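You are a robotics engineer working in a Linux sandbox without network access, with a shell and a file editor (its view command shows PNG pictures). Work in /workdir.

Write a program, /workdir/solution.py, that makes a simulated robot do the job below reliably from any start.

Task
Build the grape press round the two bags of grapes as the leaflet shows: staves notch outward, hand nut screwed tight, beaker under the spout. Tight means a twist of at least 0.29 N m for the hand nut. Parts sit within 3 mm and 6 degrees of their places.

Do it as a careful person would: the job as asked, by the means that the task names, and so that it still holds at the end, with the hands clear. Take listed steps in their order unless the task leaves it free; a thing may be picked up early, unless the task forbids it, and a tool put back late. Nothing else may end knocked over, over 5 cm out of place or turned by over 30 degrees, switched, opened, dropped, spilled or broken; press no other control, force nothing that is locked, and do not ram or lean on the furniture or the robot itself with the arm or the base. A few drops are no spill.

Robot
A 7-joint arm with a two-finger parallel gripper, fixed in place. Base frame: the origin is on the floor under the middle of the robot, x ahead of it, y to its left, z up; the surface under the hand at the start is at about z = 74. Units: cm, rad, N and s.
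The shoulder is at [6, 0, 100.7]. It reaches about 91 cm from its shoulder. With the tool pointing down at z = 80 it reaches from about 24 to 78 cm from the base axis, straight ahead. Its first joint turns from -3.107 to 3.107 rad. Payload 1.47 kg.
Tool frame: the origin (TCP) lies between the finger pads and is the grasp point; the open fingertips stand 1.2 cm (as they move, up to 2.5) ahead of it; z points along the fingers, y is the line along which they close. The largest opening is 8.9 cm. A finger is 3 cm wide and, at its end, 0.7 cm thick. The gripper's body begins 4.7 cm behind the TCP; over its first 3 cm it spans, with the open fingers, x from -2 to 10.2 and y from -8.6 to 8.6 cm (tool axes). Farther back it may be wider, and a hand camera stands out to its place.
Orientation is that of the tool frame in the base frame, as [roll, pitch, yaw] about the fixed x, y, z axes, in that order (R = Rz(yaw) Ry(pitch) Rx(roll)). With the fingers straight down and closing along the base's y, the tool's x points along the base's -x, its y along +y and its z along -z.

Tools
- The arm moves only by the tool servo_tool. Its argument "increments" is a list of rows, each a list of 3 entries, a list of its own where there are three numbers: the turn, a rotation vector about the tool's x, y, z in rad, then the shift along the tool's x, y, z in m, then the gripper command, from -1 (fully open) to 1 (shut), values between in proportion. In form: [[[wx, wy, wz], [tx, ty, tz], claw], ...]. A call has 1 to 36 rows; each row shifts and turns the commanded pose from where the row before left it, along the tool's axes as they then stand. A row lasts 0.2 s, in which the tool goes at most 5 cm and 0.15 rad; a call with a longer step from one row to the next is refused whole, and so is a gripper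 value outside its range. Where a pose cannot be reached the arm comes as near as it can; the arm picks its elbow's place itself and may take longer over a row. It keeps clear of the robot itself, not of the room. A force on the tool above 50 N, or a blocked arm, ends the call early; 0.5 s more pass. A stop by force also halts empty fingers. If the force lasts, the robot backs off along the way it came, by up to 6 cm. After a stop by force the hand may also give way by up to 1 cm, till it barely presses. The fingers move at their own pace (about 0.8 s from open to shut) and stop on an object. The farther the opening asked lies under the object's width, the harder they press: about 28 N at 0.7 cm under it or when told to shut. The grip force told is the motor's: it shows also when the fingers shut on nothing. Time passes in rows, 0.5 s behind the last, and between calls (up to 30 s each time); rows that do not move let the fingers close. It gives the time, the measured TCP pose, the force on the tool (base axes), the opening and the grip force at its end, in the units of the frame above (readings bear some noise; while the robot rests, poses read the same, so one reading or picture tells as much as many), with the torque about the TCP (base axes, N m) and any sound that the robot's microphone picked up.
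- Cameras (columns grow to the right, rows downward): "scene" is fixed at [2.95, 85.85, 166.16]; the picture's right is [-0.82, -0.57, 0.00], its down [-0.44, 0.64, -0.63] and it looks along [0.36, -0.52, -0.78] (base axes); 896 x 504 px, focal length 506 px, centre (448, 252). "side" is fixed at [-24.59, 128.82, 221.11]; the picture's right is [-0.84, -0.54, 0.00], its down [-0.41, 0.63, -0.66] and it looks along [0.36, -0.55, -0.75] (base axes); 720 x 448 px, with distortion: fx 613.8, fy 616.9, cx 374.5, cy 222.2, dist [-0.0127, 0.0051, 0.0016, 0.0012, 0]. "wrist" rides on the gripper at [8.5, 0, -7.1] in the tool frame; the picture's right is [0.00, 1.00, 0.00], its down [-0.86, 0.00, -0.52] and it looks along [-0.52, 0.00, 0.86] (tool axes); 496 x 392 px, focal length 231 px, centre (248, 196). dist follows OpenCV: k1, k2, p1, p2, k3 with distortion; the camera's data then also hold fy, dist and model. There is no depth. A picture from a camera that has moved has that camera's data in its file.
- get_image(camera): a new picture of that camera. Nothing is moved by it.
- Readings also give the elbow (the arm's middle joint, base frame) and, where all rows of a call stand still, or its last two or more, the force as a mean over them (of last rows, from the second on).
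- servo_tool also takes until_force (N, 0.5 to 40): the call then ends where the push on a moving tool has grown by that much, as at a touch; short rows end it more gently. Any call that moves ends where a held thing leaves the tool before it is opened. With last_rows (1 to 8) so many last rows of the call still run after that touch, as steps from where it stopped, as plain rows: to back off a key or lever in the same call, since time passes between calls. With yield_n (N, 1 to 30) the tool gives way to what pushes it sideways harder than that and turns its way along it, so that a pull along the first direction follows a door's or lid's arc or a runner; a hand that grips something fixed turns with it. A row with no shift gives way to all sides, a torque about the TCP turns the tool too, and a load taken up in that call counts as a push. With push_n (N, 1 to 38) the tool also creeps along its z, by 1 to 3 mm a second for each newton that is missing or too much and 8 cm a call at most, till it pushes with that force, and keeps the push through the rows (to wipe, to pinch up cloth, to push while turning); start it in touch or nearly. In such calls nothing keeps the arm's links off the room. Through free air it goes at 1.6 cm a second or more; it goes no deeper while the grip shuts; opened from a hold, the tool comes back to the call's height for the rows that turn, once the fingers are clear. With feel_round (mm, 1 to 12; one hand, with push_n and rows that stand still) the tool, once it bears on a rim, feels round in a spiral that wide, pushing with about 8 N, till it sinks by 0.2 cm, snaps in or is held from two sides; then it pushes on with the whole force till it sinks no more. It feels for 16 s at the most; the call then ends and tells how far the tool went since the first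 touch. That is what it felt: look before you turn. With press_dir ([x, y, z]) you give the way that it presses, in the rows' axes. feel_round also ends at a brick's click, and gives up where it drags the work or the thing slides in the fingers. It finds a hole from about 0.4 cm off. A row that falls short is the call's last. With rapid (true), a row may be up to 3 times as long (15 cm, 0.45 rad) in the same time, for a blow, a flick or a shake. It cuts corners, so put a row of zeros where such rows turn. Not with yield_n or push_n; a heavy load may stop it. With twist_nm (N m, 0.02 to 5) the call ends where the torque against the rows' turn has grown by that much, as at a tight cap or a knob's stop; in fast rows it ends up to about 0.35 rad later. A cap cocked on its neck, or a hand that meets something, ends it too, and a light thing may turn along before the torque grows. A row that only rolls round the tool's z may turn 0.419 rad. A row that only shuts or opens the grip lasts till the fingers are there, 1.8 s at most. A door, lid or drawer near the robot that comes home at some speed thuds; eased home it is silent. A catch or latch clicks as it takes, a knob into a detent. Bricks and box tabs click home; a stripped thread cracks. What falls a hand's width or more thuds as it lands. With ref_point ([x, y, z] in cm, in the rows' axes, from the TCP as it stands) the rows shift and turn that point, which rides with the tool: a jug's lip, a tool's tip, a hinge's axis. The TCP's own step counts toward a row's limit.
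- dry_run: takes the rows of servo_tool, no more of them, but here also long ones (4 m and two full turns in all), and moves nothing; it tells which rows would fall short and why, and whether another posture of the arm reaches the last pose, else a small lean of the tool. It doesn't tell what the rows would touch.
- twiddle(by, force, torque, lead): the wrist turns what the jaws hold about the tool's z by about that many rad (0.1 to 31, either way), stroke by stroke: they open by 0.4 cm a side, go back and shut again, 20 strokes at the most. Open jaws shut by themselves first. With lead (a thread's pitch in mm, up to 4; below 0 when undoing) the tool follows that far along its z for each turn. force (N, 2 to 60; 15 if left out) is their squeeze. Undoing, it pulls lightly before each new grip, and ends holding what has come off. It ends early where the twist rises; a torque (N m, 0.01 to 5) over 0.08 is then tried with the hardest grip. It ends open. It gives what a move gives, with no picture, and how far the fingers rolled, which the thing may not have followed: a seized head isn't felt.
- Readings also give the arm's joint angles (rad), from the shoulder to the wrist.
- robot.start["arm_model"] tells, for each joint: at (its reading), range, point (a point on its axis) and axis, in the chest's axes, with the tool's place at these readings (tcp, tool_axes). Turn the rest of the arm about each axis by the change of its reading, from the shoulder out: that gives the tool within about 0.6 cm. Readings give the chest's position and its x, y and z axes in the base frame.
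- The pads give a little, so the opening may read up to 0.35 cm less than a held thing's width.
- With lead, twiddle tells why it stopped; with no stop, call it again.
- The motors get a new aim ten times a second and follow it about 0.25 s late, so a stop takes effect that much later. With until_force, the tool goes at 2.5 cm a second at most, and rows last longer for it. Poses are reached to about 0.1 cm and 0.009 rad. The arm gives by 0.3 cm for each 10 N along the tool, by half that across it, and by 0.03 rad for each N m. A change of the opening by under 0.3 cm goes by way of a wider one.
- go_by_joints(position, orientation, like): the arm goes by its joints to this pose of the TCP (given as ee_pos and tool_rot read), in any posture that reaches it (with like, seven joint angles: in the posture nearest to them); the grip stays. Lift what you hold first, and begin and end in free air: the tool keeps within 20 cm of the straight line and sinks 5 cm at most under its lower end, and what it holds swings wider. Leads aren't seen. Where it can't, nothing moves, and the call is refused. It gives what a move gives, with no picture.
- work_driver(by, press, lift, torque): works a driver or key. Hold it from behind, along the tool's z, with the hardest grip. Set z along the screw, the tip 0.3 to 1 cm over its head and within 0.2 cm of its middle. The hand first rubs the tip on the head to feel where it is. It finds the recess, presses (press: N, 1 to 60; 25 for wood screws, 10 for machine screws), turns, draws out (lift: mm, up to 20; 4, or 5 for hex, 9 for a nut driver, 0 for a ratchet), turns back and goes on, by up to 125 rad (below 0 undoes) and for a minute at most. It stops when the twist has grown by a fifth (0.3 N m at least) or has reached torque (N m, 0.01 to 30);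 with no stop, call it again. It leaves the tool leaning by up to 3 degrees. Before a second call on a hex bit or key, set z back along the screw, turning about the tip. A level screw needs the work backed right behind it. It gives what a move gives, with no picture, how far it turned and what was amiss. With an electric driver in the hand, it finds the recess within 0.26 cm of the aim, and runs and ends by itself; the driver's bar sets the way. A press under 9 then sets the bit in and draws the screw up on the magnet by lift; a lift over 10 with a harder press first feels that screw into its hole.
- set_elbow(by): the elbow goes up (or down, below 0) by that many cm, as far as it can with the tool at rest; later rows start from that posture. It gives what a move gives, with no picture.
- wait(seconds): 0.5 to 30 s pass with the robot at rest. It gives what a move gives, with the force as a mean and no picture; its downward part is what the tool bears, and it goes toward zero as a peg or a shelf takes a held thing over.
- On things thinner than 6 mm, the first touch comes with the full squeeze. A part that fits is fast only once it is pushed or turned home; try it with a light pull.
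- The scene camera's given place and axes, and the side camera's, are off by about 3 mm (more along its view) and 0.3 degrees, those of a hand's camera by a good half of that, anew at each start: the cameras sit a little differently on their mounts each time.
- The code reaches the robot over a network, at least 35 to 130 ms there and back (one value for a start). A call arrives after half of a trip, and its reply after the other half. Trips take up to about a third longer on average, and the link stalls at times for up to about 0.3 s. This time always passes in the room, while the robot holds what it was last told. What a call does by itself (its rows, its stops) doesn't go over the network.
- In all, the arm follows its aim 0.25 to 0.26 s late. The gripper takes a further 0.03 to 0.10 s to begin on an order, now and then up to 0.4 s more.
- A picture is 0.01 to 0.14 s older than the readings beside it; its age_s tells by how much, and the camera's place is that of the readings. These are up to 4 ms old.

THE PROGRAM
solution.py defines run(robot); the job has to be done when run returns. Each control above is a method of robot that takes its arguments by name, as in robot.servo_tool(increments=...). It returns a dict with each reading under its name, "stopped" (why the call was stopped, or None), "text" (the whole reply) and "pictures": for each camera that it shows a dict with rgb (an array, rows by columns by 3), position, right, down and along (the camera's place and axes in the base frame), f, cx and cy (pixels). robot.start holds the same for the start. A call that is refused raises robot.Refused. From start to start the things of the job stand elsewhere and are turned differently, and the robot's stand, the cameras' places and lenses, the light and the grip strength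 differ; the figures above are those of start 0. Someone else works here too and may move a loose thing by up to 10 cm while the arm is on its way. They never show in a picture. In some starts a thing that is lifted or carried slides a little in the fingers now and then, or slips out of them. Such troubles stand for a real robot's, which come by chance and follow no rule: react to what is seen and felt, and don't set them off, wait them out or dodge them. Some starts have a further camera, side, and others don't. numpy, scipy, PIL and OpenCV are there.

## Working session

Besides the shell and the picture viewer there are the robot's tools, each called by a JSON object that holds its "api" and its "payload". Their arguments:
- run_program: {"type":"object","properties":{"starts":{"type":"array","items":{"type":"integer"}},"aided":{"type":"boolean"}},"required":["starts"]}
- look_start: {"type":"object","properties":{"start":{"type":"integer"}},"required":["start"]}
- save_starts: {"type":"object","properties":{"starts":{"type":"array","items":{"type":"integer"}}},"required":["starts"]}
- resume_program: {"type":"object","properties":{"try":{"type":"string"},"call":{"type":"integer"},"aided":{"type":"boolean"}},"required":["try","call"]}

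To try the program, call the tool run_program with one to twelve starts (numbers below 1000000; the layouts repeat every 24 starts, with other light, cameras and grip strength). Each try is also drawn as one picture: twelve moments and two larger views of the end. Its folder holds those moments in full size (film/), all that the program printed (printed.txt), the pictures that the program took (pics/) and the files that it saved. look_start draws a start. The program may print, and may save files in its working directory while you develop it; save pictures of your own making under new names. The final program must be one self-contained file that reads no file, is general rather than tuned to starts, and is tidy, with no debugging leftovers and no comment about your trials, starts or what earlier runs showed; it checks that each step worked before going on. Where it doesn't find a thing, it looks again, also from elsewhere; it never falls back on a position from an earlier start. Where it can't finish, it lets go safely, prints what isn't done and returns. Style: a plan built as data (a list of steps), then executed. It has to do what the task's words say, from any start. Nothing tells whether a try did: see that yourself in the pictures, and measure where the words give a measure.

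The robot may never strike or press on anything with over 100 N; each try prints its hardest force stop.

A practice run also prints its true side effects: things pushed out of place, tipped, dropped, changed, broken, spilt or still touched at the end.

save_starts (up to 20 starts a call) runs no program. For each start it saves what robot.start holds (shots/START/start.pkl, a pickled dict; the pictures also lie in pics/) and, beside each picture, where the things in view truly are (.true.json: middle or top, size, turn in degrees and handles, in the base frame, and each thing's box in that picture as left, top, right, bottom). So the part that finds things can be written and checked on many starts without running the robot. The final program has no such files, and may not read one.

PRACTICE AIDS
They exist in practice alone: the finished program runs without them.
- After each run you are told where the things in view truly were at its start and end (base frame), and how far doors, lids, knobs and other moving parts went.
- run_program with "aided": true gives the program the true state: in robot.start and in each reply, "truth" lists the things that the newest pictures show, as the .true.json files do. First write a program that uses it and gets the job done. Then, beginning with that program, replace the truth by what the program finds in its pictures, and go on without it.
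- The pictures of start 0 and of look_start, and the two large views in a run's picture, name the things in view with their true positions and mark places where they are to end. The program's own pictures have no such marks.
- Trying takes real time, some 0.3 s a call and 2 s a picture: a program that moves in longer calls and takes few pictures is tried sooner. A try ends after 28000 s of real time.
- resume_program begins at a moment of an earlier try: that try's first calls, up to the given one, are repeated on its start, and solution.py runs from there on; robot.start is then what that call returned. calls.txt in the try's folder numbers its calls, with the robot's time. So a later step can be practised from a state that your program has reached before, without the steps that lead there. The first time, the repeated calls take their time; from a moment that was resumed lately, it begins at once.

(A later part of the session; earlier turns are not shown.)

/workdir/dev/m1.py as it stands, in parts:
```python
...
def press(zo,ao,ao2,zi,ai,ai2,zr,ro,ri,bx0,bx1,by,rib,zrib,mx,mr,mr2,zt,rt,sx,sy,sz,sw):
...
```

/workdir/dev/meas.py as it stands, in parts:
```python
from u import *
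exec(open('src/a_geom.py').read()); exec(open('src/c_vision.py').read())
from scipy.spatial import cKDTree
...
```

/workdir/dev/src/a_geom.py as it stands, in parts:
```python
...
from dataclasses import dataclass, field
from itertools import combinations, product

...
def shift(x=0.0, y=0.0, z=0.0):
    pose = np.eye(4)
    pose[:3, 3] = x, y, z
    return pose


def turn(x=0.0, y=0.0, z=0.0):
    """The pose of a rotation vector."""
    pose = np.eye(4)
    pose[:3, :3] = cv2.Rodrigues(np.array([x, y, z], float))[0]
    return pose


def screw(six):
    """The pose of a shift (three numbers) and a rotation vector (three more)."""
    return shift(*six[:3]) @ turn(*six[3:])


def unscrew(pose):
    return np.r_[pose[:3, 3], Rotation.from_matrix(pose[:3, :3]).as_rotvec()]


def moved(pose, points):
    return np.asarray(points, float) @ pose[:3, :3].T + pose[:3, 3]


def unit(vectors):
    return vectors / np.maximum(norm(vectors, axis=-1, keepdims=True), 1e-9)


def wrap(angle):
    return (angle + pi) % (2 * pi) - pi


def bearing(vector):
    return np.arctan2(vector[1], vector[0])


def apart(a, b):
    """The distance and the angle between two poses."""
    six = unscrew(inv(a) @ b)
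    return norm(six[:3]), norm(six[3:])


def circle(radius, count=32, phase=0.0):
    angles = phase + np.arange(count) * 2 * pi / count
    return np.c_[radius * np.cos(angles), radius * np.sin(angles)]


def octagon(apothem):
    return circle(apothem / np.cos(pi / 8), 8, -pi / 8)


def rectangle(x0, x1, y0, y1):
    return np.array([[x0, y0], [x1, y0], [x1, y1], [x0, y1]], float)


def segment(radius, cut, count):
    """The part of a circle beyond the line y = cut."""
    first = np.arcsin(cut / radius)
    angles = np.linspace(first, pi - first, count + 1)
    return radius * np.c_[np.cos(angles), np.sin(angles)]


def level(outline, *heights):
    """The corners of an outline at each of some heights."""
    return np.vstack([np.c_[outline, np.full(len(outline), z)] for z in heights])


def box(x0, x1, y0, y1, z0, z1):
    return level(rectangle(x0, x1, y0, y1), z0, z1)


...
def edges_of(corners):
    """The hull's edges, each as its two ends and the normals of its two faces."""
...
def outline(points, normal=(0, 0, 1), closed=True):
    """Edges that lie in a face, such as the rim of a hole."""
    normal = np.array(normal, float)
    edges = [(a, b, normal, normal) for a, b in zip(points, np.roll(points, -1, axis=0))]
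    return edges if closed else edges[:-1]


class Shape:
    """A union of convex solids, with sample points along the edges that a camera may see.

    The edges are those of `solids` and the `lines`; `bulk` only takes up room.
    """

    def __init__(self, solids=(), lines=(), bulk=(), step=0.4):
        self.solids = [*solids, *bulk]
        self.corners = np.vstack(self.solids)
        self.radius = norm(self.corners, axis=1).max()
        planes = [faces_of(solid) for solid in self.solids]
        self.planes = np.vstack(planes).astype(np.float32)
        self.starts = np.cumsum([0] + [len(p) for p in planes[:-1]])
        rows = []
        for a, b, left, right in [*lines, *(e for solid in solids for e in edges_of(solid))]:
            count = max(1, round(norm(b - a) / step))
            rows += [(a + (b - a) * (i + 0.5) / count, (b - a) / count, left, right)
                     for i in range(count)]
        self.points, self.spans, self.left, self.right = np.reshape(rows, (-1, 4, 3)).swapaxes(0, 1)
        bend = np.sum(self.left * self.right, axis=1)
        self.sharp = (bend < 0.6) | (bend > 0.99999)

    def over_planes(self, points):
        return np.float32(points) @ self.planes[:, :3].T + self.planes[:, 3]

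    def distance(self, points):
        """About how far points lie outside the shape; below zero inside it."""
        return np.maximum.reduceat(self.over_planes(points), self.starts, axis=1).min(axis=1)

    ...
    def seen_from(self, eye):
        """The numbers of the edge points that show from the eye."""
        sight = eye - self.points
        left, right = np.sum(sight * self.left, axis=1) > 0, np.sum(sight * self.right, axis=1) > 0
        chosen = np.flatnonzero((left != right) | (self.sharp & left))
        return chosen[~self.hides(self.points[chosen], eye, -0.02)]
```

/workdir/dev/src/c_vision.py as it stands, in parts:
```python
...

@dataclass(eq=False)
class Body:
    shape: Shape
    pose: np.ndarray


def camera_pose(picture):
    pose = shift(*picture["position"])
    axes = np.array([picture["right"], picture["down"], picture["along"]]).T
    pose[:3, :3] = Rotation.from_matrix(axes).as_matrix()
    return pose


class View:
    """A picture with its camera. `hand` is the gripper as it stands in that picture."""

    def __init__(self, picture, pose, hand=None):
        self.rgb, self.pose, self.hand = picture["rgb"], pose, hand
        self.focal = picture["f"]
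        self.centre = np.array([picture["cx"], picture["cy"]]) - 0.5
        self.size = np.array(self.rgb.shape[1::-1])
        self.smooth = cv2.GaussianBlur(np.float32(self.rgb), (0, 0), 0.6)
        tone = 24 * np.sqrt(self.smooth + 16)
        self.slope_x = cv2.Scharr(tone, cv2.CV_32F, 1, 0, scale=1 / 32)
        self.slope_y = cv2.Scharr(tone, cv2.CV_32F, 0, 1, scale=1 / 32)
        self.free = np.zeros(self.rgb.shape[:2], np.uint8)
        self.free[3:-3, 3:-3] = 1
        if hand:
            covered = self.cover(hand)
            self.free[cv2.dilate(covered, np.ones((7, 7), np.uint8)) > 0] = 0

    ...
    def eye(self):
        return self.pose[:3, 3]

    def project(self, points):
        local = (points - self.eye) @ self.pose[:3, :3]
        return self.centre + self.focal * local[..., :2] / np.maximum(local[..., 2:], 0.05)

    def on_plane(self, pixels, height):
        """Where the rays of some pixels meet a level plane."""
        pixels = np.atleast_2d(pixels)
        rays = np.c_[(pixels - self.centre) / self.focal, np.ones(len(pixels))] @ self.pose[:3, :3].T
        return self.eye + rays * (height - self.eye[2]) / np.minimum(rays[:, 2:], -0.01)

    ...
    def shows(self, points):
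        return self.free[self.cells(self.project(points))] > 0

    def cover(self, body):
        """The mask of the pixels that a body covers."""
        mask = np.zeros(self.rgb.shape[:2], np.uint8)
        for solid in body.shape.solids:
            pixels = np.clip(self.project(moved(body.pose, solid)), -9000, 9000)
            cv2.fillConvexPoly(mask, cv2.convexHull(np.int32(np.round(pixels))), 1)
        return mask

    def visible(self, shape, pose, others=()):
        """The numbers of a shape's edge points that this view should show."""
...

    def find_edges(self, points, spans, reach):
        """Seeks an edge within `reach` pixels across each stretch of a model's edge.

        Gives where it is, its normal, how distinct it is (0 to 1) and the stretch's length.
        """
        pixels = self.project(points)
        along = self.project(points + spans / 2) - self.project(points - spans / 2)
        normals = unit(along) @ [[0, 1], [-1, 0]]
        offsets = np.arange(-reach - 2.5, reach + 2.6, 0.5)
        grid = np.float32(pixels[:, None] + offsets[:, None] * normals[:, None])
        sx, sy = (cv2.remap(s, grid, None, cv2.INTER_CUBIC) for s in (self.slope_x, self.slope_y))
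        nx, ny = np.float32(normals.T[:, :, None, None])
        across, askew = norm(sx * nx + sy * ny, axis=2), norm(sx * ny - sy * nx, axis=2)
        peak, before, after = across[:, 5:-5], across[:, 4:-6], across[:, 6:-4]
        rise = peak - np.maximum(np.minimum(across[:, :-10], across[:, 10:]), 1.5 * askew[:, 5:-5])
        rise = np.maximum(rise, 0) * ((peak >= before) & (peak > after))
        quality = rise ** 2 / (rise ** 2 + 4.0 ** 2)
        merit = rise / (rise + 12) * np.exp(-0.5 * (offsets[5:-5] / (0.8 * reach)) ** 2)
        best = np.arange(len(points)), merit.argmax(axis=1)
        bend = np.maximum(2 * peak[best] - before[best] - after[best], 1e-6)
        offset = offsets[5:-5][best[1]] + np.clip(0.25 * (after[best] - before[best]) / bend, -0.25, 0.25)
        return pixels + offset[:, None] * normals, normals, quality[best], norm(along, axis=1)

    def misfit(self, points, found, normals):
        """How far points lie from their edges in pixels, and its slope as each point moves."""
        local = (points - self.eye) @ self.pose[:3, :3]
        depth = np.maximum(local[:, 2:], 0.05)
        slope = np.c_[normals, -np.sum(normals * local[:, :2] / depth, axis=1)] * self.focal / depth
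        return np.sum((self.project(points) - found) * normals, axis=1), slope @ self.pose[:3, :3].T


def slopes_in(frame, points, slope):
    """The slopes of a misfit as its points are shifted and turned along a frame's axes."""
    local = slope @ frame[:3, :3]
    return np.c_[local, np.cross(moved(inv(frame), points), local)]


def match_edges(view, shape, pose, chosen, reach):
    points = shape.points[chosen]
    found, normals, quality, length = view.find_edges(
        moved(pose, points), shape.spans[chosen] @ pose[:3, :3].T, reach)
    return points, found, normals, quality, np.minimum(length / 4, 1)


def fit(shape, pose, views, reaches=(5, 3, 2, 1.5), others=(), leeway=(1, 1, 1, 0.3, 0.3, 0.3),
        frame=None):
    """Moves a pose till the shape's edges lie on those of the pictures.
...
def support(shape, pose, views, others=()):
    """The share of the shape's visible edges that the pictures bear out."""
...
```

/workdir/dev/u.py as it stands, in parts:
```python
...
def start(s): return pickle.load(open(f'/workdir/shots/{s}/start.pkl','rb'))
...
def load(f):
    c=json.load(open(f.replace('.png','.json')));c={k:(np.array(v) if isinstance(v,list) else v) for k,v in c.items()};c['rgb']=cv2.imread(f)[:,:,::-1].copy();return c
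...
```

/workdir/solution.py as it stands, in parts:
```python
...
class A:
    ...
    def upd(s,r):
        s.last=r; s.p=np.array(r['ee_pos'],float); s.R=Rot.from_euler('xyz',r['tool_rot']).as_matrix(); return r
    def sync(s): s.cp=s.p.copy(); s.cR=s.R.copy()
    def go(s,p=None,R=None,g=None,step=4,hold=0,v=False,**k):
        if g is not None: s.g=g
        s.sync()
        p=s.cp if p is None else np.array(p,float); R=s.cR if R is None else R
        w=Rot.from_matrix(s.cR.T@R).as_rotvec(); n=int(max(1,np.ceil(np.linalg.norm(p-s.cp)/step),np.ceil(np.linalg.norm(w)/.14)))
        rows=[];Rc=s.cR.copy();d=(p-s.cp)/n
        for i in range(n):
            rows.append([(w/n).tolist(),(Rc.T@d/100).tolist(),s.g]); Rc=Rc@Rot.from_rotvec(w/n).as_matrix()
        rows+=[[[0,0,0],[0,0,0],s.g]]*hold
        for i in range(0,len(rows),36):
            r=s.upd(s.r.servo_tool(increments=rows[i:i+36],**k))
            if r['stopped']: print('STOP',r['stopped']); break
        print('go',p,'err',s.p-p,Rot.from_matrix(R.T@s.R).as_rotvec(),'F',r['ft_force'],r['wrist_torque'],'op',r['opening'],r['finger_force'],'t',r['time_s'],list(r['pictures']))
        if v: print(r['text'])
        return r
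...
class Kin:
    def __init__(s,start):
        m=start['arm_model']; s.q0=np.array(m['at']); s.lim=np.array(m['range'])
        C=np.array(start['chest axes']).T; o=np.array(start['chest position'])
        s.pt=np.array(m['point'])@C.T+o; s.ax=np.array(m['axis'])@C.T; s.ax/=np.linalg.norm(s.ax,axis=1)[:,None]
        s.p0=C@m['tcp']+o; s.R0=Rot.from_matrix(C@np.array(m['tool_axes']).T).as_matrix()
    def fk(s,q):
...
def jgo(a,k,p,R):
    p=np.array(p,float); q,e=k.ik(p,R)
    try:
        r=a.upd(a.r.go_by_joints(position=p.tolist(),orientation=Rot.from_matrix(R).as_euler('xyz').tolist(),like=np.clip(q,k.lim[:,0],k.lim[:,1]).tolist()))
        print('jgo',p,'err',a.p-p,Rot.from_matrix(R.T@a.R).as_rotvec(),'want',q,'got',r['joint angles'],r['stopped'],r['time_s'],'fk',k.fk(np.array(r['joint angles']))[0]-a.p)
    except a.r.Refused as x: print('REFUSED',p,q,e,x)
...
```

View /workdir/v/a.png

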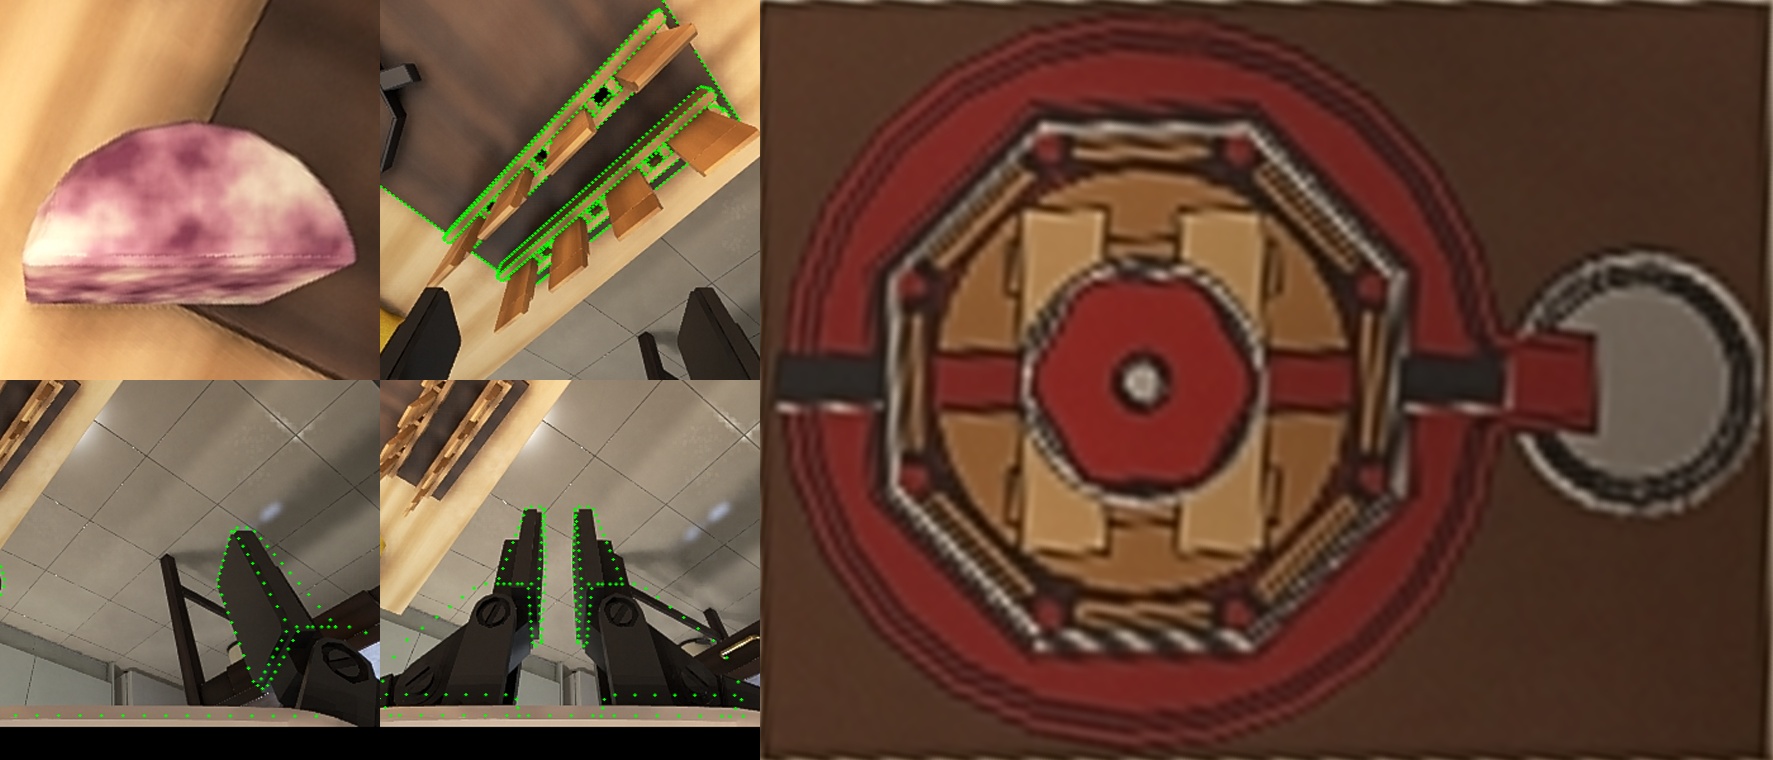

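```bash
cd /workdir/dev
cat > src/b_models.py <<'E'


# ---------------------------------------------------------------- models of the things

TABLE = 74.0
BOARD = 1.1
DOWN = np.diag([1.0, -1, -1, 1])


def drum(radius, *heights, count=32):
    return level(circle(radius, count), *heights)


def ring_shape(radius, hole, height):
    return Shape([drum(radius, 0, height)], outline(drum(hole, height, count=16))
                 + outline(drum(hole, 0, count=16), (0, 0, -1)))


def press_shape():
    """The base of the press. Its origin is on the table under the spindle, x toward the spout."""
    rims = [circle(radius, 24, pi / 24) for radius in (8.3, 7.93)]
    lines = outline(level(octagon(6.29), 9.2)) + outline(level(octagon(4.66), 9.16))
    lines += outline(level(rectangle(-8.78, 14.39, -8.59, 8.59), BOARD))
    lines += outline(drum(0.48, 21.03, count=12))
    for rim in rims:
        lines += outline(level(rim, 8.82), closed=False)
    for radius in (2.7, 3.0):
        lines += outline(drum(radius, BOARD) + [11.38, 0, 0])
    strokes = [[[8.1, side * 1.11, 8.82], [10.3, side * 1.11, 7.74]] for side in (-1, 1)]
    bulk = [box(-8.8, 14.4, -8.6, 8.6, 0, BOARD), drum(4.6, 0, 1.8, count=12), drum(3.2, 0, 7, count=8),
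            level(rims[0], 6.9, 7.3), box(-4.7, 4.7, -0.58, 0.58, 7, 8.75),
            np.vstack([drum(0.6, 7, 20.85, count=12), drum(0.48, 21.03, count=12)]),
            np.vstack([box(7.9, 8, -1.1, 1.1, 6.9, 8.8), box(10.3, 10.4, -1.1, 1.1, 6.9, 7.7)])]
    for k in range(8):
        spin = turn(z=k * pi / 4)
        strokes += [moved(spin, [[x, -1.6, z], [x, 1.6, z]]) for x, z in ((5.91, 9.2), (4.98, 9.16))]
        strokes += [moved(spin, [[5, y, 9.16], [5.8, y, 9.16]]) for y in (-1.73, 1.73)]
        bulk.append(moved(spin, level(np.vstack([octagon(6.29)[:2], octagon(4.68)[:2]]), 7, 9.16)))
        bulk.append(moved(spin, level(np.vstack([rims[0][:4], rims[1][:4:3]]), 7, 8.82)))
    for stroke in strokes:
        lines += outline(np.array(stroke), closed=False)
    return Shape(lines=lines, bulk=bulk, step=0.5)


def rack_shape():
    """The rack on its board. Its origin is on the table amid the eight pockets."""
    rails, lines = [], outline(level(rectangle(-13, 13, -6.3, 23.6), BOARD))
    for y in (-3.1, 3.1):
        rails += [box(-12, 12, y + side * 0.56, y + side * 1.29, BOARD, 3.3) for side in (-1, 1)]
        for x, half in product((-6.2, 0, 6.2), (0.59, 1.29)):
            lines += outline(level(rectangle(x - half, x + half, y - 0.56, y + 0.56), 3.3))[1::2]
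    return Shape(rails, lines, [box(-13, 13, -6.3, 23.6, 0, BOARD)], step=0.8)


def leaflet_shape():
    lean = turn(x=1.06)
    sheet = moved(lean, level(rectangle(-21, 21, 0.8, 30.6), 0))
    return Shape(lines=outline(sheet, lean[:3, 2]), bulk=[np.vstack([sheet, sheet * [1, 1, 0]])], step=1)


def bag_shape():
    plan = segment(4.5, 0.74, 10) - [0, 2.65]
    return Shape([np.vstack([level(0.93 * plan, 0), level(plan, 0.4, 5.35),
                             level(0.92 * plan - [0, 0.05], 5.78)])])


def stave_shape():
    """A stave, upright, with its notch toward -y."""
    tenon = np.vstack([box(-1.7, 1.7, -0.15, 0.45, 7.2, 8.75), level(rectangle(-1.7, 1.7, 0.11, 0.45), 9.2)])
    return Shape([box(-1.7, 1.7, -0.45, 0.45, 0, 7.2), tenon], step=0.25)


def hoop_shape():
    wall = level(np.vstack([octagon(6)[:2], octagon(5.72)[:2]]), 0, 1.6)
    walls = [moved(turn(z=k * pi / 4), wall) for k in range(8)]
    lines = [edge for solid in walls for edge in edges_of(solid) if norm(edge[1] - edge[0]) > 3]
    return Shape([box(side * 6, side * 8.4, -0.56, 0.56, 0, 1.6) for side in (-1, 1)], lines, walls)


def nut_shape():
    lobes = np.vstack([tip + circle(0.9, 18, bearing(tip) - pi / 6)[:4] for tip in circle(1.66, 6)])
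    knob = np.vstack([level(0.95 * lobes, 1.0, 2.6), level(lobes, 1.25, 2.35)])
    return Shape([knob, drum(1.3, 0, 1.0, count=20)], outline(drum(0.64, 2.6, count=16))
                 + outline(drum(0.64, 0, count=16), (0, 0, -1)))


def fingertip(opening):
    """How far the fingertips stand ahead of the TCP."""
    return np.sqrt(5.5 ** 2 - (opening / 2 - 0.9) ** 2) - 2.99


@cache
def hand_shape(opening):
    """The gripper with its camera and the wrist, in the tool frame."""
    pad, tip = opening / 2, fingertip(opening)
    finger = [box(-1.5, 1.5, pad, pad + 0.7, tip - 2.2, tip),
              box(-1.6, 1.6, pad, pad + 1.15, tip - 4, tip - 2.1),
              np.vstack([box(-1.6, 1.6, pad + 0.4, pad + 1.7, tip - 5.1, tip - 4),
                         box(-1.6, 1.6, 1.3, 2.7, -8, -7)]),
              np.vstack([box(-1, 1, pad + 1, pad + 1.7, tip - 4.6, tip - 4),
                         box(-1, 1, pad + 2, pad + 3.3, tip - 6.7, tip - 5.6), box(-1, 1, 3, 4.8, -9.5, -9)])]
    body = [box(-2, 2, -5.2, 5.2, -7.7, -4.7),
            np.vstack([level(rectangle(-2, 2, -5.2, 5.2), -7.7), box(-3.8, 3.8, -4.6, 4.6, -15, -11)]),
            box(-6, -3, -2.2, 2.2, -13.6, -9), drum(5, -30, -15, count=8),
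            box(7.2, 11.2, -2.2, 2.2, -10.3, -6.2),
            np.vstack([box(3, 4, -0.6, 0.6, -13.8, -12), box(8, 9, -0.6, 0.6, -10, -8.3)])]
    return Shape(bulk=finger + [solid * [1, -1, 1] for solid in finger] + body)


PRESS, RACK, LEAFLET = press_shape(), rack_shape(), leaflet_shape()
TRAY = Shape([box(-16, 16, -13, 13, 0, BOARD)], step=1)
SHAPES = {
    "beaker": Shape([drum(2.6, 0, 4.6)], outline(drum(2.3, 4.6))),
    "bag": bag_shape(),
    "stave": stave_shape(),
    "hoop": hoop_shape(),
    "plate": Shape([level(segment(4.85, 0.66, 12) - [0, 2.6], 0, 1.2), box(-3.08, 3.08, -0.6, 0.6, 1.2, 2.6)]),
    "block": Shape([box(-3.9, 3.9, -1, 1, 0, 2.2)]),
    "disc": ring_shape(2.78, 0.68, 1.2),
    "washer": ring_shape(1.5, 0.67, 0.6),
    "nut": nut_shape(),
}
E
python3 - <<'E'
s=open('src/a_geom.py').read()
s=s.replace("from itertools import combinations, product","from functools import cache, cached_property\nfrom itertools import product")
s=s.replace('''        rows = []
        for a, b, left, right in [*lines, *(e for solid in solids for e in edges_of(solid))]:
            count = max(1, round(norm(b - a) / step))
            rows += [(a + (b - a) * (i + 0.5) / count, (b - a) / count, left, right)
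                     for i in range(count)]
        self.points, self.spans, self.left, self.right = np.reshape(rows, (-1, 4, 3)).swapaxes(0, 1)
''','''        edges = [*lines, *(edge for solid in solids for edge in edges_of(solid))]
        self.points, self.spans, self.left, self.right = along_edges(edges, step)
''')
s=s.replace('''class Shape:''','''def along_edges(edges, step):
    """Cuts edges into short stretches. Gives their middles, spans and the normals beside them."""
    rows = []
    for a, b, left, right in edges:
        count = max(1, round(norm(b - a) / step))
        rows += [(a + (b - a) * (i + 0.5) / count, (b - a) / count, left, right) for i in range(count)]
    return np.reshape(rows, (-1, 4, 3)).swapaxes(0, 1)


class Shape:''')
s=s.replace('''        self.radius = norm(self.corners, axis=1).max()
''','''        self.radius = norm(self.corners, axis=1).max()
        self.low, self.high = self.corners.min(axis=0), self.corners.max(axis=0)
        self.middle = (self.low + self.high) / 2
''')
s=s.replace('''    def over_planes(self''','''    @cached_property
    def frame(self):
        """Points on all corners and edges: where two shapes meet, one's frame is in the other."""
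        edges = [edge for solid in self.solids for edge in edges_of(solid)]
        return np.vstack([self.corners, along_edges(edges, 0.8)[0]])

    def over_planes(self''')
s+='''

@dataclass(eq=False)
class Body:
    shape: Shape
    pose: np.ndarray

    @property
    def middle(self):
        return moved(self.pose, self.shape.middle)

    @property
    def lowest(self):
        return (self.shape.corners @ self.pose[2, :3]).min() + self.pose[2, 3]


def gap(body, others, enough=1.0):
    """The distance from a body to the nearest of the others, counted up to `enough`."""
    for other in others:
        if norm(body.pose[:3, 3] - other.pose[:3, 3]) > body.shape.radius + other.shape.radius + enough:
            continue
        for a, b in ((body, other), (other, body)):
            points = moved(inv(b.pose) @ a.pose, a.shape.frame)
            reach = (b.shape.high - b.shape.low) / 2 + max(enough, 0)
            near = (np.abs(points - b.shape.middle) < reach).all(axis=1)
            if near.any():
                enough = min(enough, b.shape.distance(points[near]).min())
    return enough
'''
open('src/a_geom.py','w').write(s)
s=open('src/c_vision.py').read()
s=s.replace('''@dataclass(eq=False)
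class Body:
    shape: Shape
    pose: np.ndarray

''','')
open('src/c_vision.py','w').write(s)
E
cat > src/e_arm.py <<'E'


# ---------------------------------------------------------------- the arm

class Trouble(Exception):
    """A step did not work out."""


class Arm:
    """The robot's readings, its kinematics and its plain moves."""

    def __init__(self, robot):
        self.robot = robot
        model = robot.start["arm_model"]
        chest = shift(*robot.start["chest position"])
        chest[:3, :3] = np.transpose(robot.start["chest axes"])
        self.rest, self.limits = np.array(model["at"]), np.array(model["range"])
        self.pivots = moved(chest, model["point"])
        self.axes = unit(np.array(model["axis"]) @ chest[:3, :3].T)
        self.rest_pose = shift(*moved(chest, model["tcp"]))
        self.rest_pose[:3, :3] = Rotation.from_matrix(
            chest[:3, :3] @ np.transpose(model["tool_axes"])).as_matrix()
        self.shoulder = self.pivots[1]
        self.note(robot.start)
        self.aim = self.pose
        self.widest = max(self.opening, 8.8)
        self.claw = -1.0

    def note(self, reply):
        self.pose = shift(*reply["ee_pos"])
        self.pose[:3, :3] = Rotation.from_euler("xyz", reply["tool_rot"]).as_matrix()
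        self.joints = np.array(reply["joint angles"])
        self.opening, self.force = reply["opening"], np.array(reply["ft_force"])
        self.reply = reply
        return reply

    def hand(self, pose=None, opening=None):
        opening = self.opening if opening is None else opening
        return Body(hand_shape(round(opening, 1)), self.pose if pose is None else pose)

    def forward(self, joints):
        """The tool poses for rows of joint angles, with each joint's pivot and axis."""
        chain, pivots, axes = np.tile(np.eye(4), (len(joints), 1, 1)), [], []
        for pivot, axis, angles in zip(self.pivots, self.axes, (joints - self.rest).T):
            pivots.append(chain[:, :3, :3] @ pivot + chain[:, :3, 3])
            axes.append(chain[:, :3, :3] @ axis)
            link = np.tile(np.eye(4), (len(joints), 1, 1))
            link[:, :3, :3] = Rotation.from_rotvec(np.outer(angles, axis)).as_matrix()
            link[:, :3, 3] = pivot - link[:, :3, :3] @ pivot
            chain = chain @ link
        return chain @ self.rest_pose, np.stack(pivots, axis=1), np.stack(axes, axis=1)

    def solve(self, poses):
        """The joint angles of tool poses with the elbow up, and which poses are in easy reach."""
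        poses = np.reshape(poses, (-1, 4, 4))
        joints = np.tile([0, 0.2, 0, 1.9, 0, 1.0, 0], (len(poses), 1))
        joints[:, 0] = bearing((poses[:, :3, 3] - 25 * poses[:, :3, 2] - self.shoulder).T)
        joints[:, 6] = wrap(joints[:, 0] - bearing(poses[:, :3, 1].T) - pi / 2)
        busy = np.arange(len(poses))
        for _ in range(16):
            reached, pivots, axes = self.forward(joints[busy])
            twist = Rotation.from_matrix(poses[busy, :3, :3] @ reached[:, :3, :3].swapaxes(1, 2))
            error = np.c_[(poses[busy, :3, 3] - reached[:, :3, 3]) / 30, twist.as_rotvec()]
            rows = np.dstack([np.cross(axes, reached[:, None, :3, 3] - pivots) / 30, axes])
            rows[:, 2] = 0
            step = np.linalg.solve(rows @ rows.swapaxes(1, 2) + 1e-3 * np.eye(7), rows @ error[..., None])[..., 0]
            joints[busy] += step / np.maximum(1, np.abs(step).max(axis=1, keepdims=True) / 0.5)
            busy = busy[np.abs(error).max(axis=1) > 1e-3]
            if not len(busy):
                break
        joints = wrap(joints - [0, 0, 0, 1.5, 0, 0, 0]) + [0, 0, 0, 1.5, 0, 0, 0]
        spare = np.array([0.1, 0.1, 0.1, 0.02, 0.1, 0.1, 0.06])
        easy = ((joints > self.limits[:, 0] + spare) & (joints < self.limits[:, 1] - spare)).all(axis=1)
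        easy &= (joints[:, 3] > 0.62) & (joints[:, 5] > 0.15) & (np.abs(joints[:, 4]) < 1.9)
        easy[busy] = False
        return joints, easy

    def jump(self, pose):
        """Goes to a pose by the joints."""
        try:
            reply = self.robot.go_by_joints(
                position=pose[:3, 3].tolist(), like=self.solve(pose)[0][0].tolist(),
                orientation=Rotation.from_matrix(pose[:3, :3]).as_euler("xyz").tolist())
        except self.robot.Refused as refusal:
            raise Trouble(f"the arm refused a move: {refusal}") from refusal
        self.note(reply)
        self.aim = self.pose if reply["stopped"] else pose
        if reply["stopped"]:
            raise Trouble(reply["stopped"])

    def glide(self, pose, step=2.0, **options):
        """Goes straight to a pose in steps of that many cm. Gives why it stopped short, if it did."""
        six = unscrew(inv(self.aim) @ pose)
        count = int(max(norm(six[:3]) / step, norm(six[3:]) / min(0.12, 0.1 * step))) + 1
        rows = [[(six[3:] / count).tolist(),
                 (six[:3] @ turn(*six[3:] * i / count)[:3, :3] / count / 100).tolist(), self.claw]
                for i in range(count)]
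        for first in range(0, count, 36):
            stopped = self.note(self.robot.servo_tool(increments=rows[first:first + 36], **options))["stopped"]
            if stopped:
                self.aim = self.pose
                return stopped
        self.aim = pose
        if apart(self.pose, pose)[0] > 1.2:
            self.aim = self.pose
            raise Trouble("the arm fell short of a pose")
        return None

    def grip(self, opening):
        self.claw = float(np.clip(1 - 2 * opening / self.widest, -1, 1))
        self.note(self.robot.servo_tool(increments=[[[0, 0, 0], [0, 0, 0], self.claw]] * 2))
E
cat > src/d_search.py <<'E'


# ---------------------------------------------------------------- searching pictures for a shape

SIGHTS = np.array([[np.cos(up) * np.cos(a), np.cos(up) * np.sin(a), np.sin(up)]
                   for up in np.radians(np.arange(-80, 81, 20))
                   for a in np.linspace(0, 2 * pi, round(4 + 14 * np.cos(up)), endpoint=False) + 0.1])


@cache
def sketches(shape):
    """For each line of sight, both ends of some short stretches of the edges that show."""
    table = []
    for sight in SIGHTS:
        seen = shape.seen_from(shape.middle + 35 * sight)
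        seen = seen if len(seen) else np.arange(len(shape.points))
        run = np.cumsum(norm(np.cross(shape.spans[seen], sight), axis=1))
        seen = seen[np.searchsorted(run, (np.arange(48) + 0.5) / 48 * run[-1])]
        table.append(np.vstack([shape.points[seen], shape.points[seen] + 0.2 * unit(shape.spans[seen])]))
    return np.float32(table).swapaxes(1, 2).copy()


def likeness(shape, poses, views, blur):
    """A quick score for many poses: how well edges within `blur` pixels match their sketches."""
    score, count = np.zeros(len(poses)), np.zeros(len(poses))
    middles = poses[:, :3, :3] @ shape.middle + poses[:, :3, 3]
    for view in views:
        shown = np.flatnonzero(view.shows(middles) & (norm(middles - view.eye, axis=1) < 0.26 * view.focal))
        for first in range(0, len(shown), 4000):
            some = shown[first:first + 4000]
            local = np.float32(inv(view.pose) @ poses[some])
            sight = np.einsum("ni,nij->nj", view.eye - middles[some], poses[some, :3, :3])
            ends = local[:, :3, :3] @ sketches(shape)[(sight @ SIGHTS.T).argmax(axis=1)] + local[:, :3, 3:]
            u, v = (ends[:, k] / ends[:, 2] * view.focal + float(view.centre[k] + 0.5) for k in (0, 1))
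            slant = np.int32(np.arctan2(v[:, 48:] - v[:, :48], u[:, 48:] - u[:, :48]) * (8 / pi) + 8.5) & 7
            found = view.edge_map(blur)[slant, np.int32(np.clip(v[:, :48], 0, view.size[1] - 1)),
                                        np.int32(np.clip(u[:, :48], 0, view.size[0] - 1))]
            score[some] += found.sum(axis=1) / 255
            count[some] += np.count_nonzero(found, axis=1)
    return score / (count + 12)


def scatter(spots, rests, yaws):
    """All poses made of a spot, a way to rest and a turn about the upright."""
    stances = np.array([turn(z=yaw) @ rest for rest in rests for yaw in yaws])
    poses = np.tile(stances, (len(spots), 1, 1))
    poses[:, :3, 3] += np.repeat(spots, len(stances), axis=0)
    return poses


def leaders(shape, poses, scores, count, spacing):
    """The best poses that differ from each other."""
    order = np.argsort(-scores)[:3000]
    marks = poses[order, :3, :3] @ np.array([shape.low, shape.high]).T + poses[order, :3, 3:]
    marks, chosen = marks.reshape(-1, 6), []
    while len(order) and len(chosen) < count:
        chosen.append(order[0])
        far = norm(marks - marks[0], axis=1) > spacing
        order, marks = order[far], marks[far]
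    return poses[chosen]


def search(shape, poses, views, count=6, blur=5, stray=(0.5, 0.5, 0.4, 0.1, 0.1, 0.1)):
    """Picks the likeliest of some rough poses and betters each by trying others around it."""
    random = np.random.default_rng(0)
    poses = leaders(shape, poses, likeness(shape, poses, views, blur), 6 * count, 2.5)
    for size, blur in ((1, blur), (0.7, 3), (0.45, 2), (0.3, 2)):
        six = random.normal(size=(len(poses), 70, 6)) * stray * size
        six[:, 0] = 0
        tries = np.repeat(poses[:, None], 70, axis=1)
        spins = Rotation.from_rotvec(six[..., 3:].reshape(-1, 3)).as_matrix().reshape(-1, 70, 3, 3)
        turned = spins @ tries[..., :3, :3]
        tries[..., :3, 3] += six[..., :3] + (tries[..., :3, :3] - turned) @ shape.middle
        tries[..., :3, :3] = turned
        scores = likeness(shape, tries.reshape(-1, 4, 4), views, blur).reshape(-1, 70)
        poses = tries[np.arange(len(poses)), scores.argmax(axis=1)]
    return leaders(shape, poses, scores.max(axis=1), count, 2.0)


def lattice(middle, half, step, heights=(TABLE,)):
    steps = np.arange(-half, half + step / 2, step)
    return np.array([(middle[0] + x, middle[1] + y, z) for x, y, z in product(steps, steps, heights)])


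def red_patch(view):
    """Where the largest red patch lies at the height of the press's bowl, and its area in cm2."""
    red, green, blue = np.moveaxis(view.smooth, 2, 0)
    mask = np.uint8((red > 1.9 * green + 10) & (red > 1.6 * blue) & (green < 1.4 * blue + 12)) * view.free
    mask = cv2.morphologyEx(mask, cv2.MORPH_CLOSE, np.ones((7, 7), np.uint8))
    count, _, stats, middles = cv2.connectedComponentsWithStats(mask)
    if count < 2:
        return None, 0
    largest = 1 + stats[1:, 4].argmax()
    place = view.on_plane(middles[largest], TABLE + 7.5)[0]
    return place, stats[largest, 4] * (norm(place - view.eye) / view.focal) ** 2


def calibrate(shape, pose, views):
    """Fits a standing shape's pose together with how the hand camera sits on its mount."""
    stiffness = 1 / np.square([1, 1, 0.01, 3e-4, 3e-4, 0.3] + [0.2] * 3 + [0.004] * 3)
    total = np.zeros(12)
    for reach in (4, 3, 3, 2, 2, 1.5, 1.5, 1, 1, 1):
        normal, pull = np.diag(stiffness), stiffness * total
        for view in views:
            points, found, normals, quality, share = match_edges(view, shape, pose, view.visible(shape, pose), reach)
            points = moved(pose, points)
            error, slope = view.misfit(points, found, normals)
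            rows = np.c_[slopes_in(pose, points, slope), -slopes_in(view.pose, points, slope)]
            weight = quality * share / (1 + (2 * error / reach) ** 2)
            normal += rows.T @ (rows * weight[:, None])
            pull += rows.T @ (weight * error)
        step = -np.linalg.solve(normal, pull)
        total += step
        pose = pose @ screw(step[:6])
        for view in views:
            view.pose = view.pose @ screw(step[6:])
    return pose
E
python3 - <<'E'
s=open('src/c_vision.py').read()
s=s.replace('''        if hand:
            covered''','''        self.edge_maps = {}
        if hand:
            covered''')
s=s.replace('''    def find_edges(self''','''    @cached_property
    def ridges(self):
        """For each of eight slants, how distinct (0 to 1) an edge of that slant is at each pixel."""
        layers = []
        for slant in np.arange(8) * pi / 8:
            nx, ny = float(-np.sin(slant)), float(np.cos(slant))
            slope = self.slope_x * nx + self.slope_y * ny
            layers.append(np.sqrt(cv2.transform(slope * slope, np.ones((1, 3)))))
        ridges = []
        for k, across in enumerate(layers):
            step = 2.5 * np.array([-np.sin(k * pi / 8), np.cos(k * pi / 8)])
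            sides = [cv2.warpAffine(across, np.c_[np.eye(2), side * step], tuple(self.size)) for side in (-1, 1)]
            rise = np.maximum(across - np.maximum((sides[0] + sides[1]) / 2, 2 * layers[k - 4]), 0)
            ridges.append(np.uint8(255 * rise ** 2 / (rise ** 2 + 5.0 ** 2)) * self.free)
        return np.array(ridges)

    def edge_map(self, blur):
        """The ridges, spread over some pixels. It is zero only where the picture shows nothing."""
        if blur not in self.edge_maps:
            layers = []
            for layer in self.ridges:
                best = np.maximum(layer, 1)
                for k in range(1, blur + 1):
                    layer = cv2.dilate(layer, cv2.getStructuringElement(k % 2, (3, 3)))
                    best = np.maximum(best, cv2.convertScaleAbs(layer, alpha=1 - (k / (blur + 0.7)) ** 2))
                layers.append(best * self.free)
            self.edge_maps[blur] = np.array(layers)
        return self.edge_maps[blur]

    def find_edges(self''')
open('src/c_vision.py','w').write(s)
E
cat > collect.py <<'E'

import pickle,time
def run(robot):
    np.set_printoptions(precision=3,suppress=True,linewidth=200)
    arm=Arm(robot); mount=inv(arm.pose)@camera_pose(robot.start['pictures']['wrist']); log=[]
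    def snap():
        p=robot.get_image(camera='wrist')['pictures']['wrist']; log.append((p,arm.pose,arm.opening)); return View(p,arm.pose@mount,arm.hand())
    def look(t,dist,side,w=3):
        out=unit((t-arm.shoulder)*[1,1,0]);C=[];cost=[]
        for h,lean,off in product(np.arange(24)*pi/12,(0,.2,.4,.6),(.42,.2)):
            R=turn(*np.cross(out,[0,0,1])*lean)@turn(z=h)@DOWN
            d=R[:3,:3]@[-np.sin(off),0,np.cos(off)]
            C.append(shift(*(t-d*dist-R[:3,:3]@mount[:3,3]))@R)
            cost.append(w*norm(d-[-.4*np.cos(side),-.4*np.sin(side),-.92])+lean)
        q,ok=arm.solve(np.array(C));cost=np.array(cost)+.05*abs(q-arm.joints).max(1)
        for i in np.argsort(cost):
            if ok[i] and arm.hand(C[i]).lowest>98: arm.jump(C[i]); return snap()
    sc=robot.start['pictures']['scene'];scene=View(sc,camera_pose(sc))
    place,area=red_patch(scene);print('red',place,area)
    arm.glide(shift(z=max(0,108-arm.pose[2,3]))@arm.pose)
    b=bearing(place-arm.shoulder)
    v=look(place,32,b+1.6);place,area=red_patch(v);print('red',place,area)
    t=time.process_time()
    C=search(PRESS,scatter(lattice(place,3,.75),[np.eye(4)],np.arange(48)*pi/24),[v],count=8,stray=(.3,.3,0,0,0,.05))
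    C=[fit(PRESS,c,[v],leeway=(1,1,.1,.003,.003,.3)) for c in C];S=[support(PRESS,c,[v]) for c in C];T=C[np.argmax(S)];print(np.array(S),unscrew(T),time.process_time()-t)
    V=[v]+[look(moved(T,[0,0,9]),27,b+a) for a in (2.6,0.6,-0.8,-2.4)]
    T=shift(T[0,3],T[1,3],TABLE)@turn(z=bearing(T[:,0]))
    T=calibrate(PRESS,T,V);m=inv(V[0].hand.pose)@V[0].pose;print('press',unscrew(T),'mount',unscrew(inv(mount)@m),np.array([support(PRESS,T,[v]) for v in V]));mount=m
    y=bearing(T[:,0])
    for x,s in ((-34,-.8),(-34,.8),(12,1.6),(38,2.3),(38,-2.3),(12,-1.6)):
        look(moved(T,[x,0,1]),37,y+s)
    pickle.dump(dict(log=log,mount=mount,press=T,scene=sc,truth=robot.start.get('truth')),open('survey.pkl','wb'))
    print(' '*3000)
E
cat src/*.py collect.py > ../solution.py; python3 -c "
import time;t=time.time();exec(open('../solution.py').read());print(time.time()-t,len(PRESS.points),len(PRESS.planes),len(PRESS.frame),len(hand_shape(3).frame))"
```

```text
0.45154786109924316 702 207 1997 1188
```

{"api": "run_program", "payload": {"starts": [24,25], "aided": true}}

```text
start 24: the program crashed; ended at 3 s after 3 calls; force stops 0; side effects: none; picture: runs/007_start24/film.png
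truly, at the start (base frame, cm): juice beaker middle [40.4, 12.5, 77.4], turned -86.0 degrees; bag of grapes middle [59.0, 12.5, 78.0], turned -157.0 degrees; half round plate middle [24.6, -11.5, 75.3], turned 124.0 degrees; press block middle [55.1, -12.4, 76.2], turned -10.0 degrees; bag of grapes middle [62.3, -3.2, 76.9], turned -124.0 degrees; half round plate middle [40.4, -6.7, 76.4], turned -56.0 degrees; press block middle [31.9, 23.4, 75.1], turned -165.0 degrees; basket stave middle [32.3, 70.5, 79.7], turned -94.0 degrees; basket stave middle [31.9, 64.3, 79.7], turned -94.0 degrees; basket stave middle [31.5, 58.1, 79.7], turned -94.0 degrees; basket stave middle [31.0, 51.9, 79.7], turned -94.0 degrees; basket stave middle [38.5, 70.1, 79.7], turned -94.0 degrees; basket stave middle [38.1, 63.9, 79.7], turned -94.0 degrees; basket stave middle [37.6, 57.7, 79.7], turned -94.0 degrees; basket stave middle [37.2, 51.5, 79.7], turned -94.0 degrees; basket hoop middle [53.2, 69.5, 75.9], turned 56.0 degrees
truly, at the end (base frame, cm): juice beaker middle [40.4, 12.5, 77.4], turned -86.0 degrees; bag of grapes middle [59.0, 12.5, 78.0], turned -157.0 degrees; half round plate middle [24.6, -11.5, 75.3], turned 124.0 degrees; press block middle [55.1, -12.4, 76.2], turned -10.0 degrees; bag of grapes middle [62.3, -3.2, 76.9], turned -124.0 degrees; half round plate middle [40.4, -6.7, 76.4], turned -56.0 degrees; press block middle [31.9, 23.4, 75.1], turned -165.0 degrees; basket stave middle [32.3, 70.5, 79.7], turned -94.0 degrees; basket stave middle [31.9, 64.3, 79.7], turned -94.0 degrees; basket stave middle [31.5, 58.1, 79.7], turned -94.0 degrees; basket stave middle [31.0, 51.9, 79.7], turned -94.0 degrees; basket stave middle [38.5, 70.1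, 79.7], turned -94.0 degrees; basket stave middle [38.1, 63.9, 79.7], turned -94.0 degrees; basket stave middle [37.6, 57.7, 79.7], turned -94.0 degrees; basket stave middle [37.2, 51.5, 79.7], turned -94.0 degrees; basket hoop middle [53.2, 69.5, 75.9], turned 56.0 degrees
red [46.082 33.424 81.5  ] 174.82952607822904
red None 0
Traceback (most recent call last):
  File "solution.py", line 759, in run
    C=search(PRESS,scatter(lattice(place,3,.75),[np.eye(4)],np.arange(48)*pi/24),[v],count=8,stray=(.3,.3,0,0,0,.05))
                           ~~~~~~~^^^^^^^^^^^^^
  File "solution.py", line 589, in lattice
    return np.array([(middle[0] + x, middle[1] + y, z) for x, y, z in product(steps, steps, heights)])
                      ~~~~~~^^^
TypeError: 'NoneType' object is not subscriptable

start 25: the program crashed; ended at 7 s after 3 calls; force stops 0; side effects: none; picture: runs/007_start25/film.png
truly, at the start (base frame, cm): juice beaker middle [27.3, -27.3, 77.4], turned 108.0 degrees; bag of grapes middle [28.9, -40.1, 78.0], turned -57.0 degrees; half round plate middle [36.8, -21.0, 76.4], turned 122.0 degrees; press block middle [48.4, -38.2, 75.1], turned 60.0 degrees; bag of grapes middle [35.2, -51.9, 77.6], turned 112.0 degrees; half round plate middle [12.9, -39.0, 75.3], turned -178.0 degrees; press block middle [25.2, -12.2, 75.1], turned 21.0 degrees; basket stave middle [71.9, 27.8, 79.7], turned -140.0 degrees; basket stave middle [67.1, 23.8, 79.7], turned -140.0 degrees; basket stave middle [62.4, 19.8, 79.7], turned -140.0 degrees; basket stave middle [57.6, 15.9, 79.7], turned -140.0 degrees; basket stave middle [75.8, 23.0, 79.7], turned -140.0 degrees; basket stave middle [71.1, 19.1, 79.7], turned -140.0 degrees; basket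 stave middle [66.3, 15.1, 79.7], turned -140.0 degrees; basket stave middle [61.6, 11.1, 79.7], turned -140.0 degrees; basket hoop middle [80.6, 9.9, 75.9], turned 32.0 degrees
truly, at the end (base frame, cm): juice beaker middle [27.3, -27.3, 77.4], turned 108.0 degrees; bag of grapes middle [28.9, -40.1, 78.0], turned -57.0 degrees; half round plate middle [36.8, -21.0, 76.4], turned 122.0 degrees; press block middle [48.4, -38.2, 75.1], turned 60.0 degrees; bag of grapes middle [35.2, -51.9, 77.6], turned 112.0 degrees; half round plate middle [12.9, -39.0, 75.3], turned -178.0 degrees; press block middle [25.2, -12.2, 75.1], turned 21.0 degrees; basket stave middle [71.9, 27.8, 79.7], turned -140.0 degrees; basket stave middle [67.1, 23.8, 79.7], turned -140.0 degrees; basket stave middle [62.4, 19.8, 79.7], turned -140.0 degrees; basket stave middle [57.6, 15.9, 79.7], turned -140.0 degrees; basket stave middle [75.8, 23.0, 79.7], turned -140.0 degrees; basket stave middle [71.1, 19.1, 79.7], turned -140.0 degrees; basket stave middle [66.3, 15.1, 79.7], turned -140.0 degrees; basket stave middle [61.6, 11.1, 79.7], turned -140.0 degrees; basket hoop middle [80.6, 9.9, 75.9], turned 32.0 degrees
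red [55.923 -9.524 81.5  ] 180.46311887888677
red None 0
Traceback (most recent call last):
  File "solution.py", line 759, in run
    C=search(PRESS,scatter(lattice(place,3,.75),[np.eye(4)],np.arange(48)*pi/24),[v],count=8,stray=(.3,.3,0,0,0,.05))
                           ~~~~~~~^^^^^^^^^^^^^
  File "solution.py", line 589, in lattice
    return np.array([(middle[0] + x, middle[1] + y, z) for x, y, z in product(steps, steps, heights)])
                      ~~~~~~^^^
TypeError: 'NoneType' object is not subscriptable
```

```bash
cd /workdir; cat runs/*_start2[45]/printed.txt | sed 's/  */ /g'
```

```text
red [46.082 33.424 81.5 ] 174.82952607822904
red None 0
Traceback (most recent call last):
 File "solution.py", line 759, in run
 C=search(PRESS,scatter(lattice(place,3,.75),[np.eye(4)],np.arange(48)*pi/24),[v],count=8,stray=(.3,.3,0,0,0,.05))
 ~~~~~~~^^^^^^^^^^^^^
 File "solution.py", line 589, in lattice
 return np.array([(middle[0] + x, middle[1] + y, z) for x, y, z in product(steps, steps, heights)])
 ~~~~~~^^^
TypeError: 'NoneType' object is not subscriptable
red [55.923 -9.524 81.5 ] 180.46311887888677
red None 0
Traceback (most recent call last):
 File "solution.py", line 759, in run
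 C=search(PRESS,scatter(lattice(place,3,.75),[np.eye(4)],np.arange(48)*pi/24),[v],count=8,stray=(.3,.3,0,0,0,.05))
 ~~~~~~~^^^^^^^^^^^^^
 File "solution.py", line 589, in lattice
 return np.array([(middle[0] + x, middle[1] + y, z) for x, y, z in product(steps, steps, heights)])
 ~~~~~~^^^
TypeError: 'NoneType' object is not subscriptable
```

```bash
cd /workdir/dev; python3 - <<'E'
s=open('src/c_vision.py').read()
s=s.replace('''            pixels = np.clip(self.project(moved(body.pose, solid)), -9000, 9000)
            cv2.fillConvexPoly(mask, cv2.convexHull(np.int32(np.round(pixels))), 1)
''','''            corners = moved(body.pose, solid)
            if ((corners - self.eye) @ self.pose[:3, 2]).min() > 1:
                cv2.fillConvexPoly(mask, cv2.convexHull(np.int32(np.round(self.project(corners)))), 1)
''')
open('src/c_vision.py','w').write(s)
E
cat > lib.py <<'E'
from u import *
import time,sys
for _f in sorted(glob.glob('/workdir/dev/src/*.py')): exec(compile(open(_f).read(),_f,'exec'))
def draw(v,bodies,c=None,half=80,sc=4,col=(0,255,0),others=()):
    if half:
        c=v.project(moved(bodies[0][1],bodies[0][0].middle) if c is None else c); x0,y0=np.round(c-half).astype(int); size=(int(2*half*sc),)*2
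    else: x0=y0=0; size=tuple(np.int32(v.size*sc))
    M=np.float32([[sc,0,-x0*sc],[0,sc,-y0*sc]]); im=cv2.warpAffine(v.rgb[:,:,::-1],M,size,flags=cv2.INTER_CUBIC)
    for s,T in bodies:
        for p in v.project(moved(T,s.points[v.visible(s,T,others)])): cv2.circle(im,tuple(np.int32((p-[x0,y0])*sc*16)),16 if sc>2 else 8,col,-1,cv2.LINE_AA,4)
    return im
E
python3 - <<'E'
from lib import *
for s in (24,25):
  p=load(f'/workdir/runs/007_start{s}/pics/003_wrist.png');M=screw([8.5,0,-7.1,-.426,-.425,1.527])
  v=View(p,camera_pose(p),Body(hand_shape(8.9),camera_pose(p)@inv(M)));place,area=red_patch(v);print(place,area);t=time.time()
  C=search(PRESS,scatter(lattice(place,3,.75),[np.eye(4)],np.arange(48)*pi/24),[v],count=8,stray=(.3,.3,0,0,0,.05))
  C=[fit(PRESS,c,[v],leeway=(1,1,.1,.003,.003,.3)) for c in C];S=[support(PRESS,c,[v]) for c in C];T=C[np.argmax(S)];print(np.array(S),unscrew(T),time.time()-t)
E
cat src/*.py collect.py > ../solution.py
```

```text
[45.088 32.965 81.5  ] 180.78769131407003
[0.723 0.589 0.6   0.595 0.553 0.477 0.593 0.544] [46.318 32.857 73.856  0.002  0.002 -1.571] 0.3881192207336426Traceback (most recent call last):
  File "<stdin>", line 3, in <module>
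  File "/workdir/dev/u.py", line 24, in load
    c=json.load(open(f.replace('.png','.json')));c={k:(np.array(v) if isinstance(v,list) else v) for k,v in c.items()};c['rgb']=cv2.imread(f)[:,:,::-1].copy();return c
                ~~~~^^^^^^^^^^^^^^^^^^^^^^^^^^^
FileNotFoundError: [Errno 2] No such file or directory: '/workdir/runs/007_start25/pics/003_wrist.json'
```

```bash
cd /workdir/dev; python3 - <<'E'
s=open('collect.py').read()
s=s.replace("    V=[v]+","    T=max((T@turn(z=k*pi/4) for k in range(8)),key=lambda T:support(PRESS,T,[v]))\n    V=[v]+")
open('collect.py','w').write(s)
E
cat src/*.py collect.py > ../solution.py
```

```text
(no output)
```

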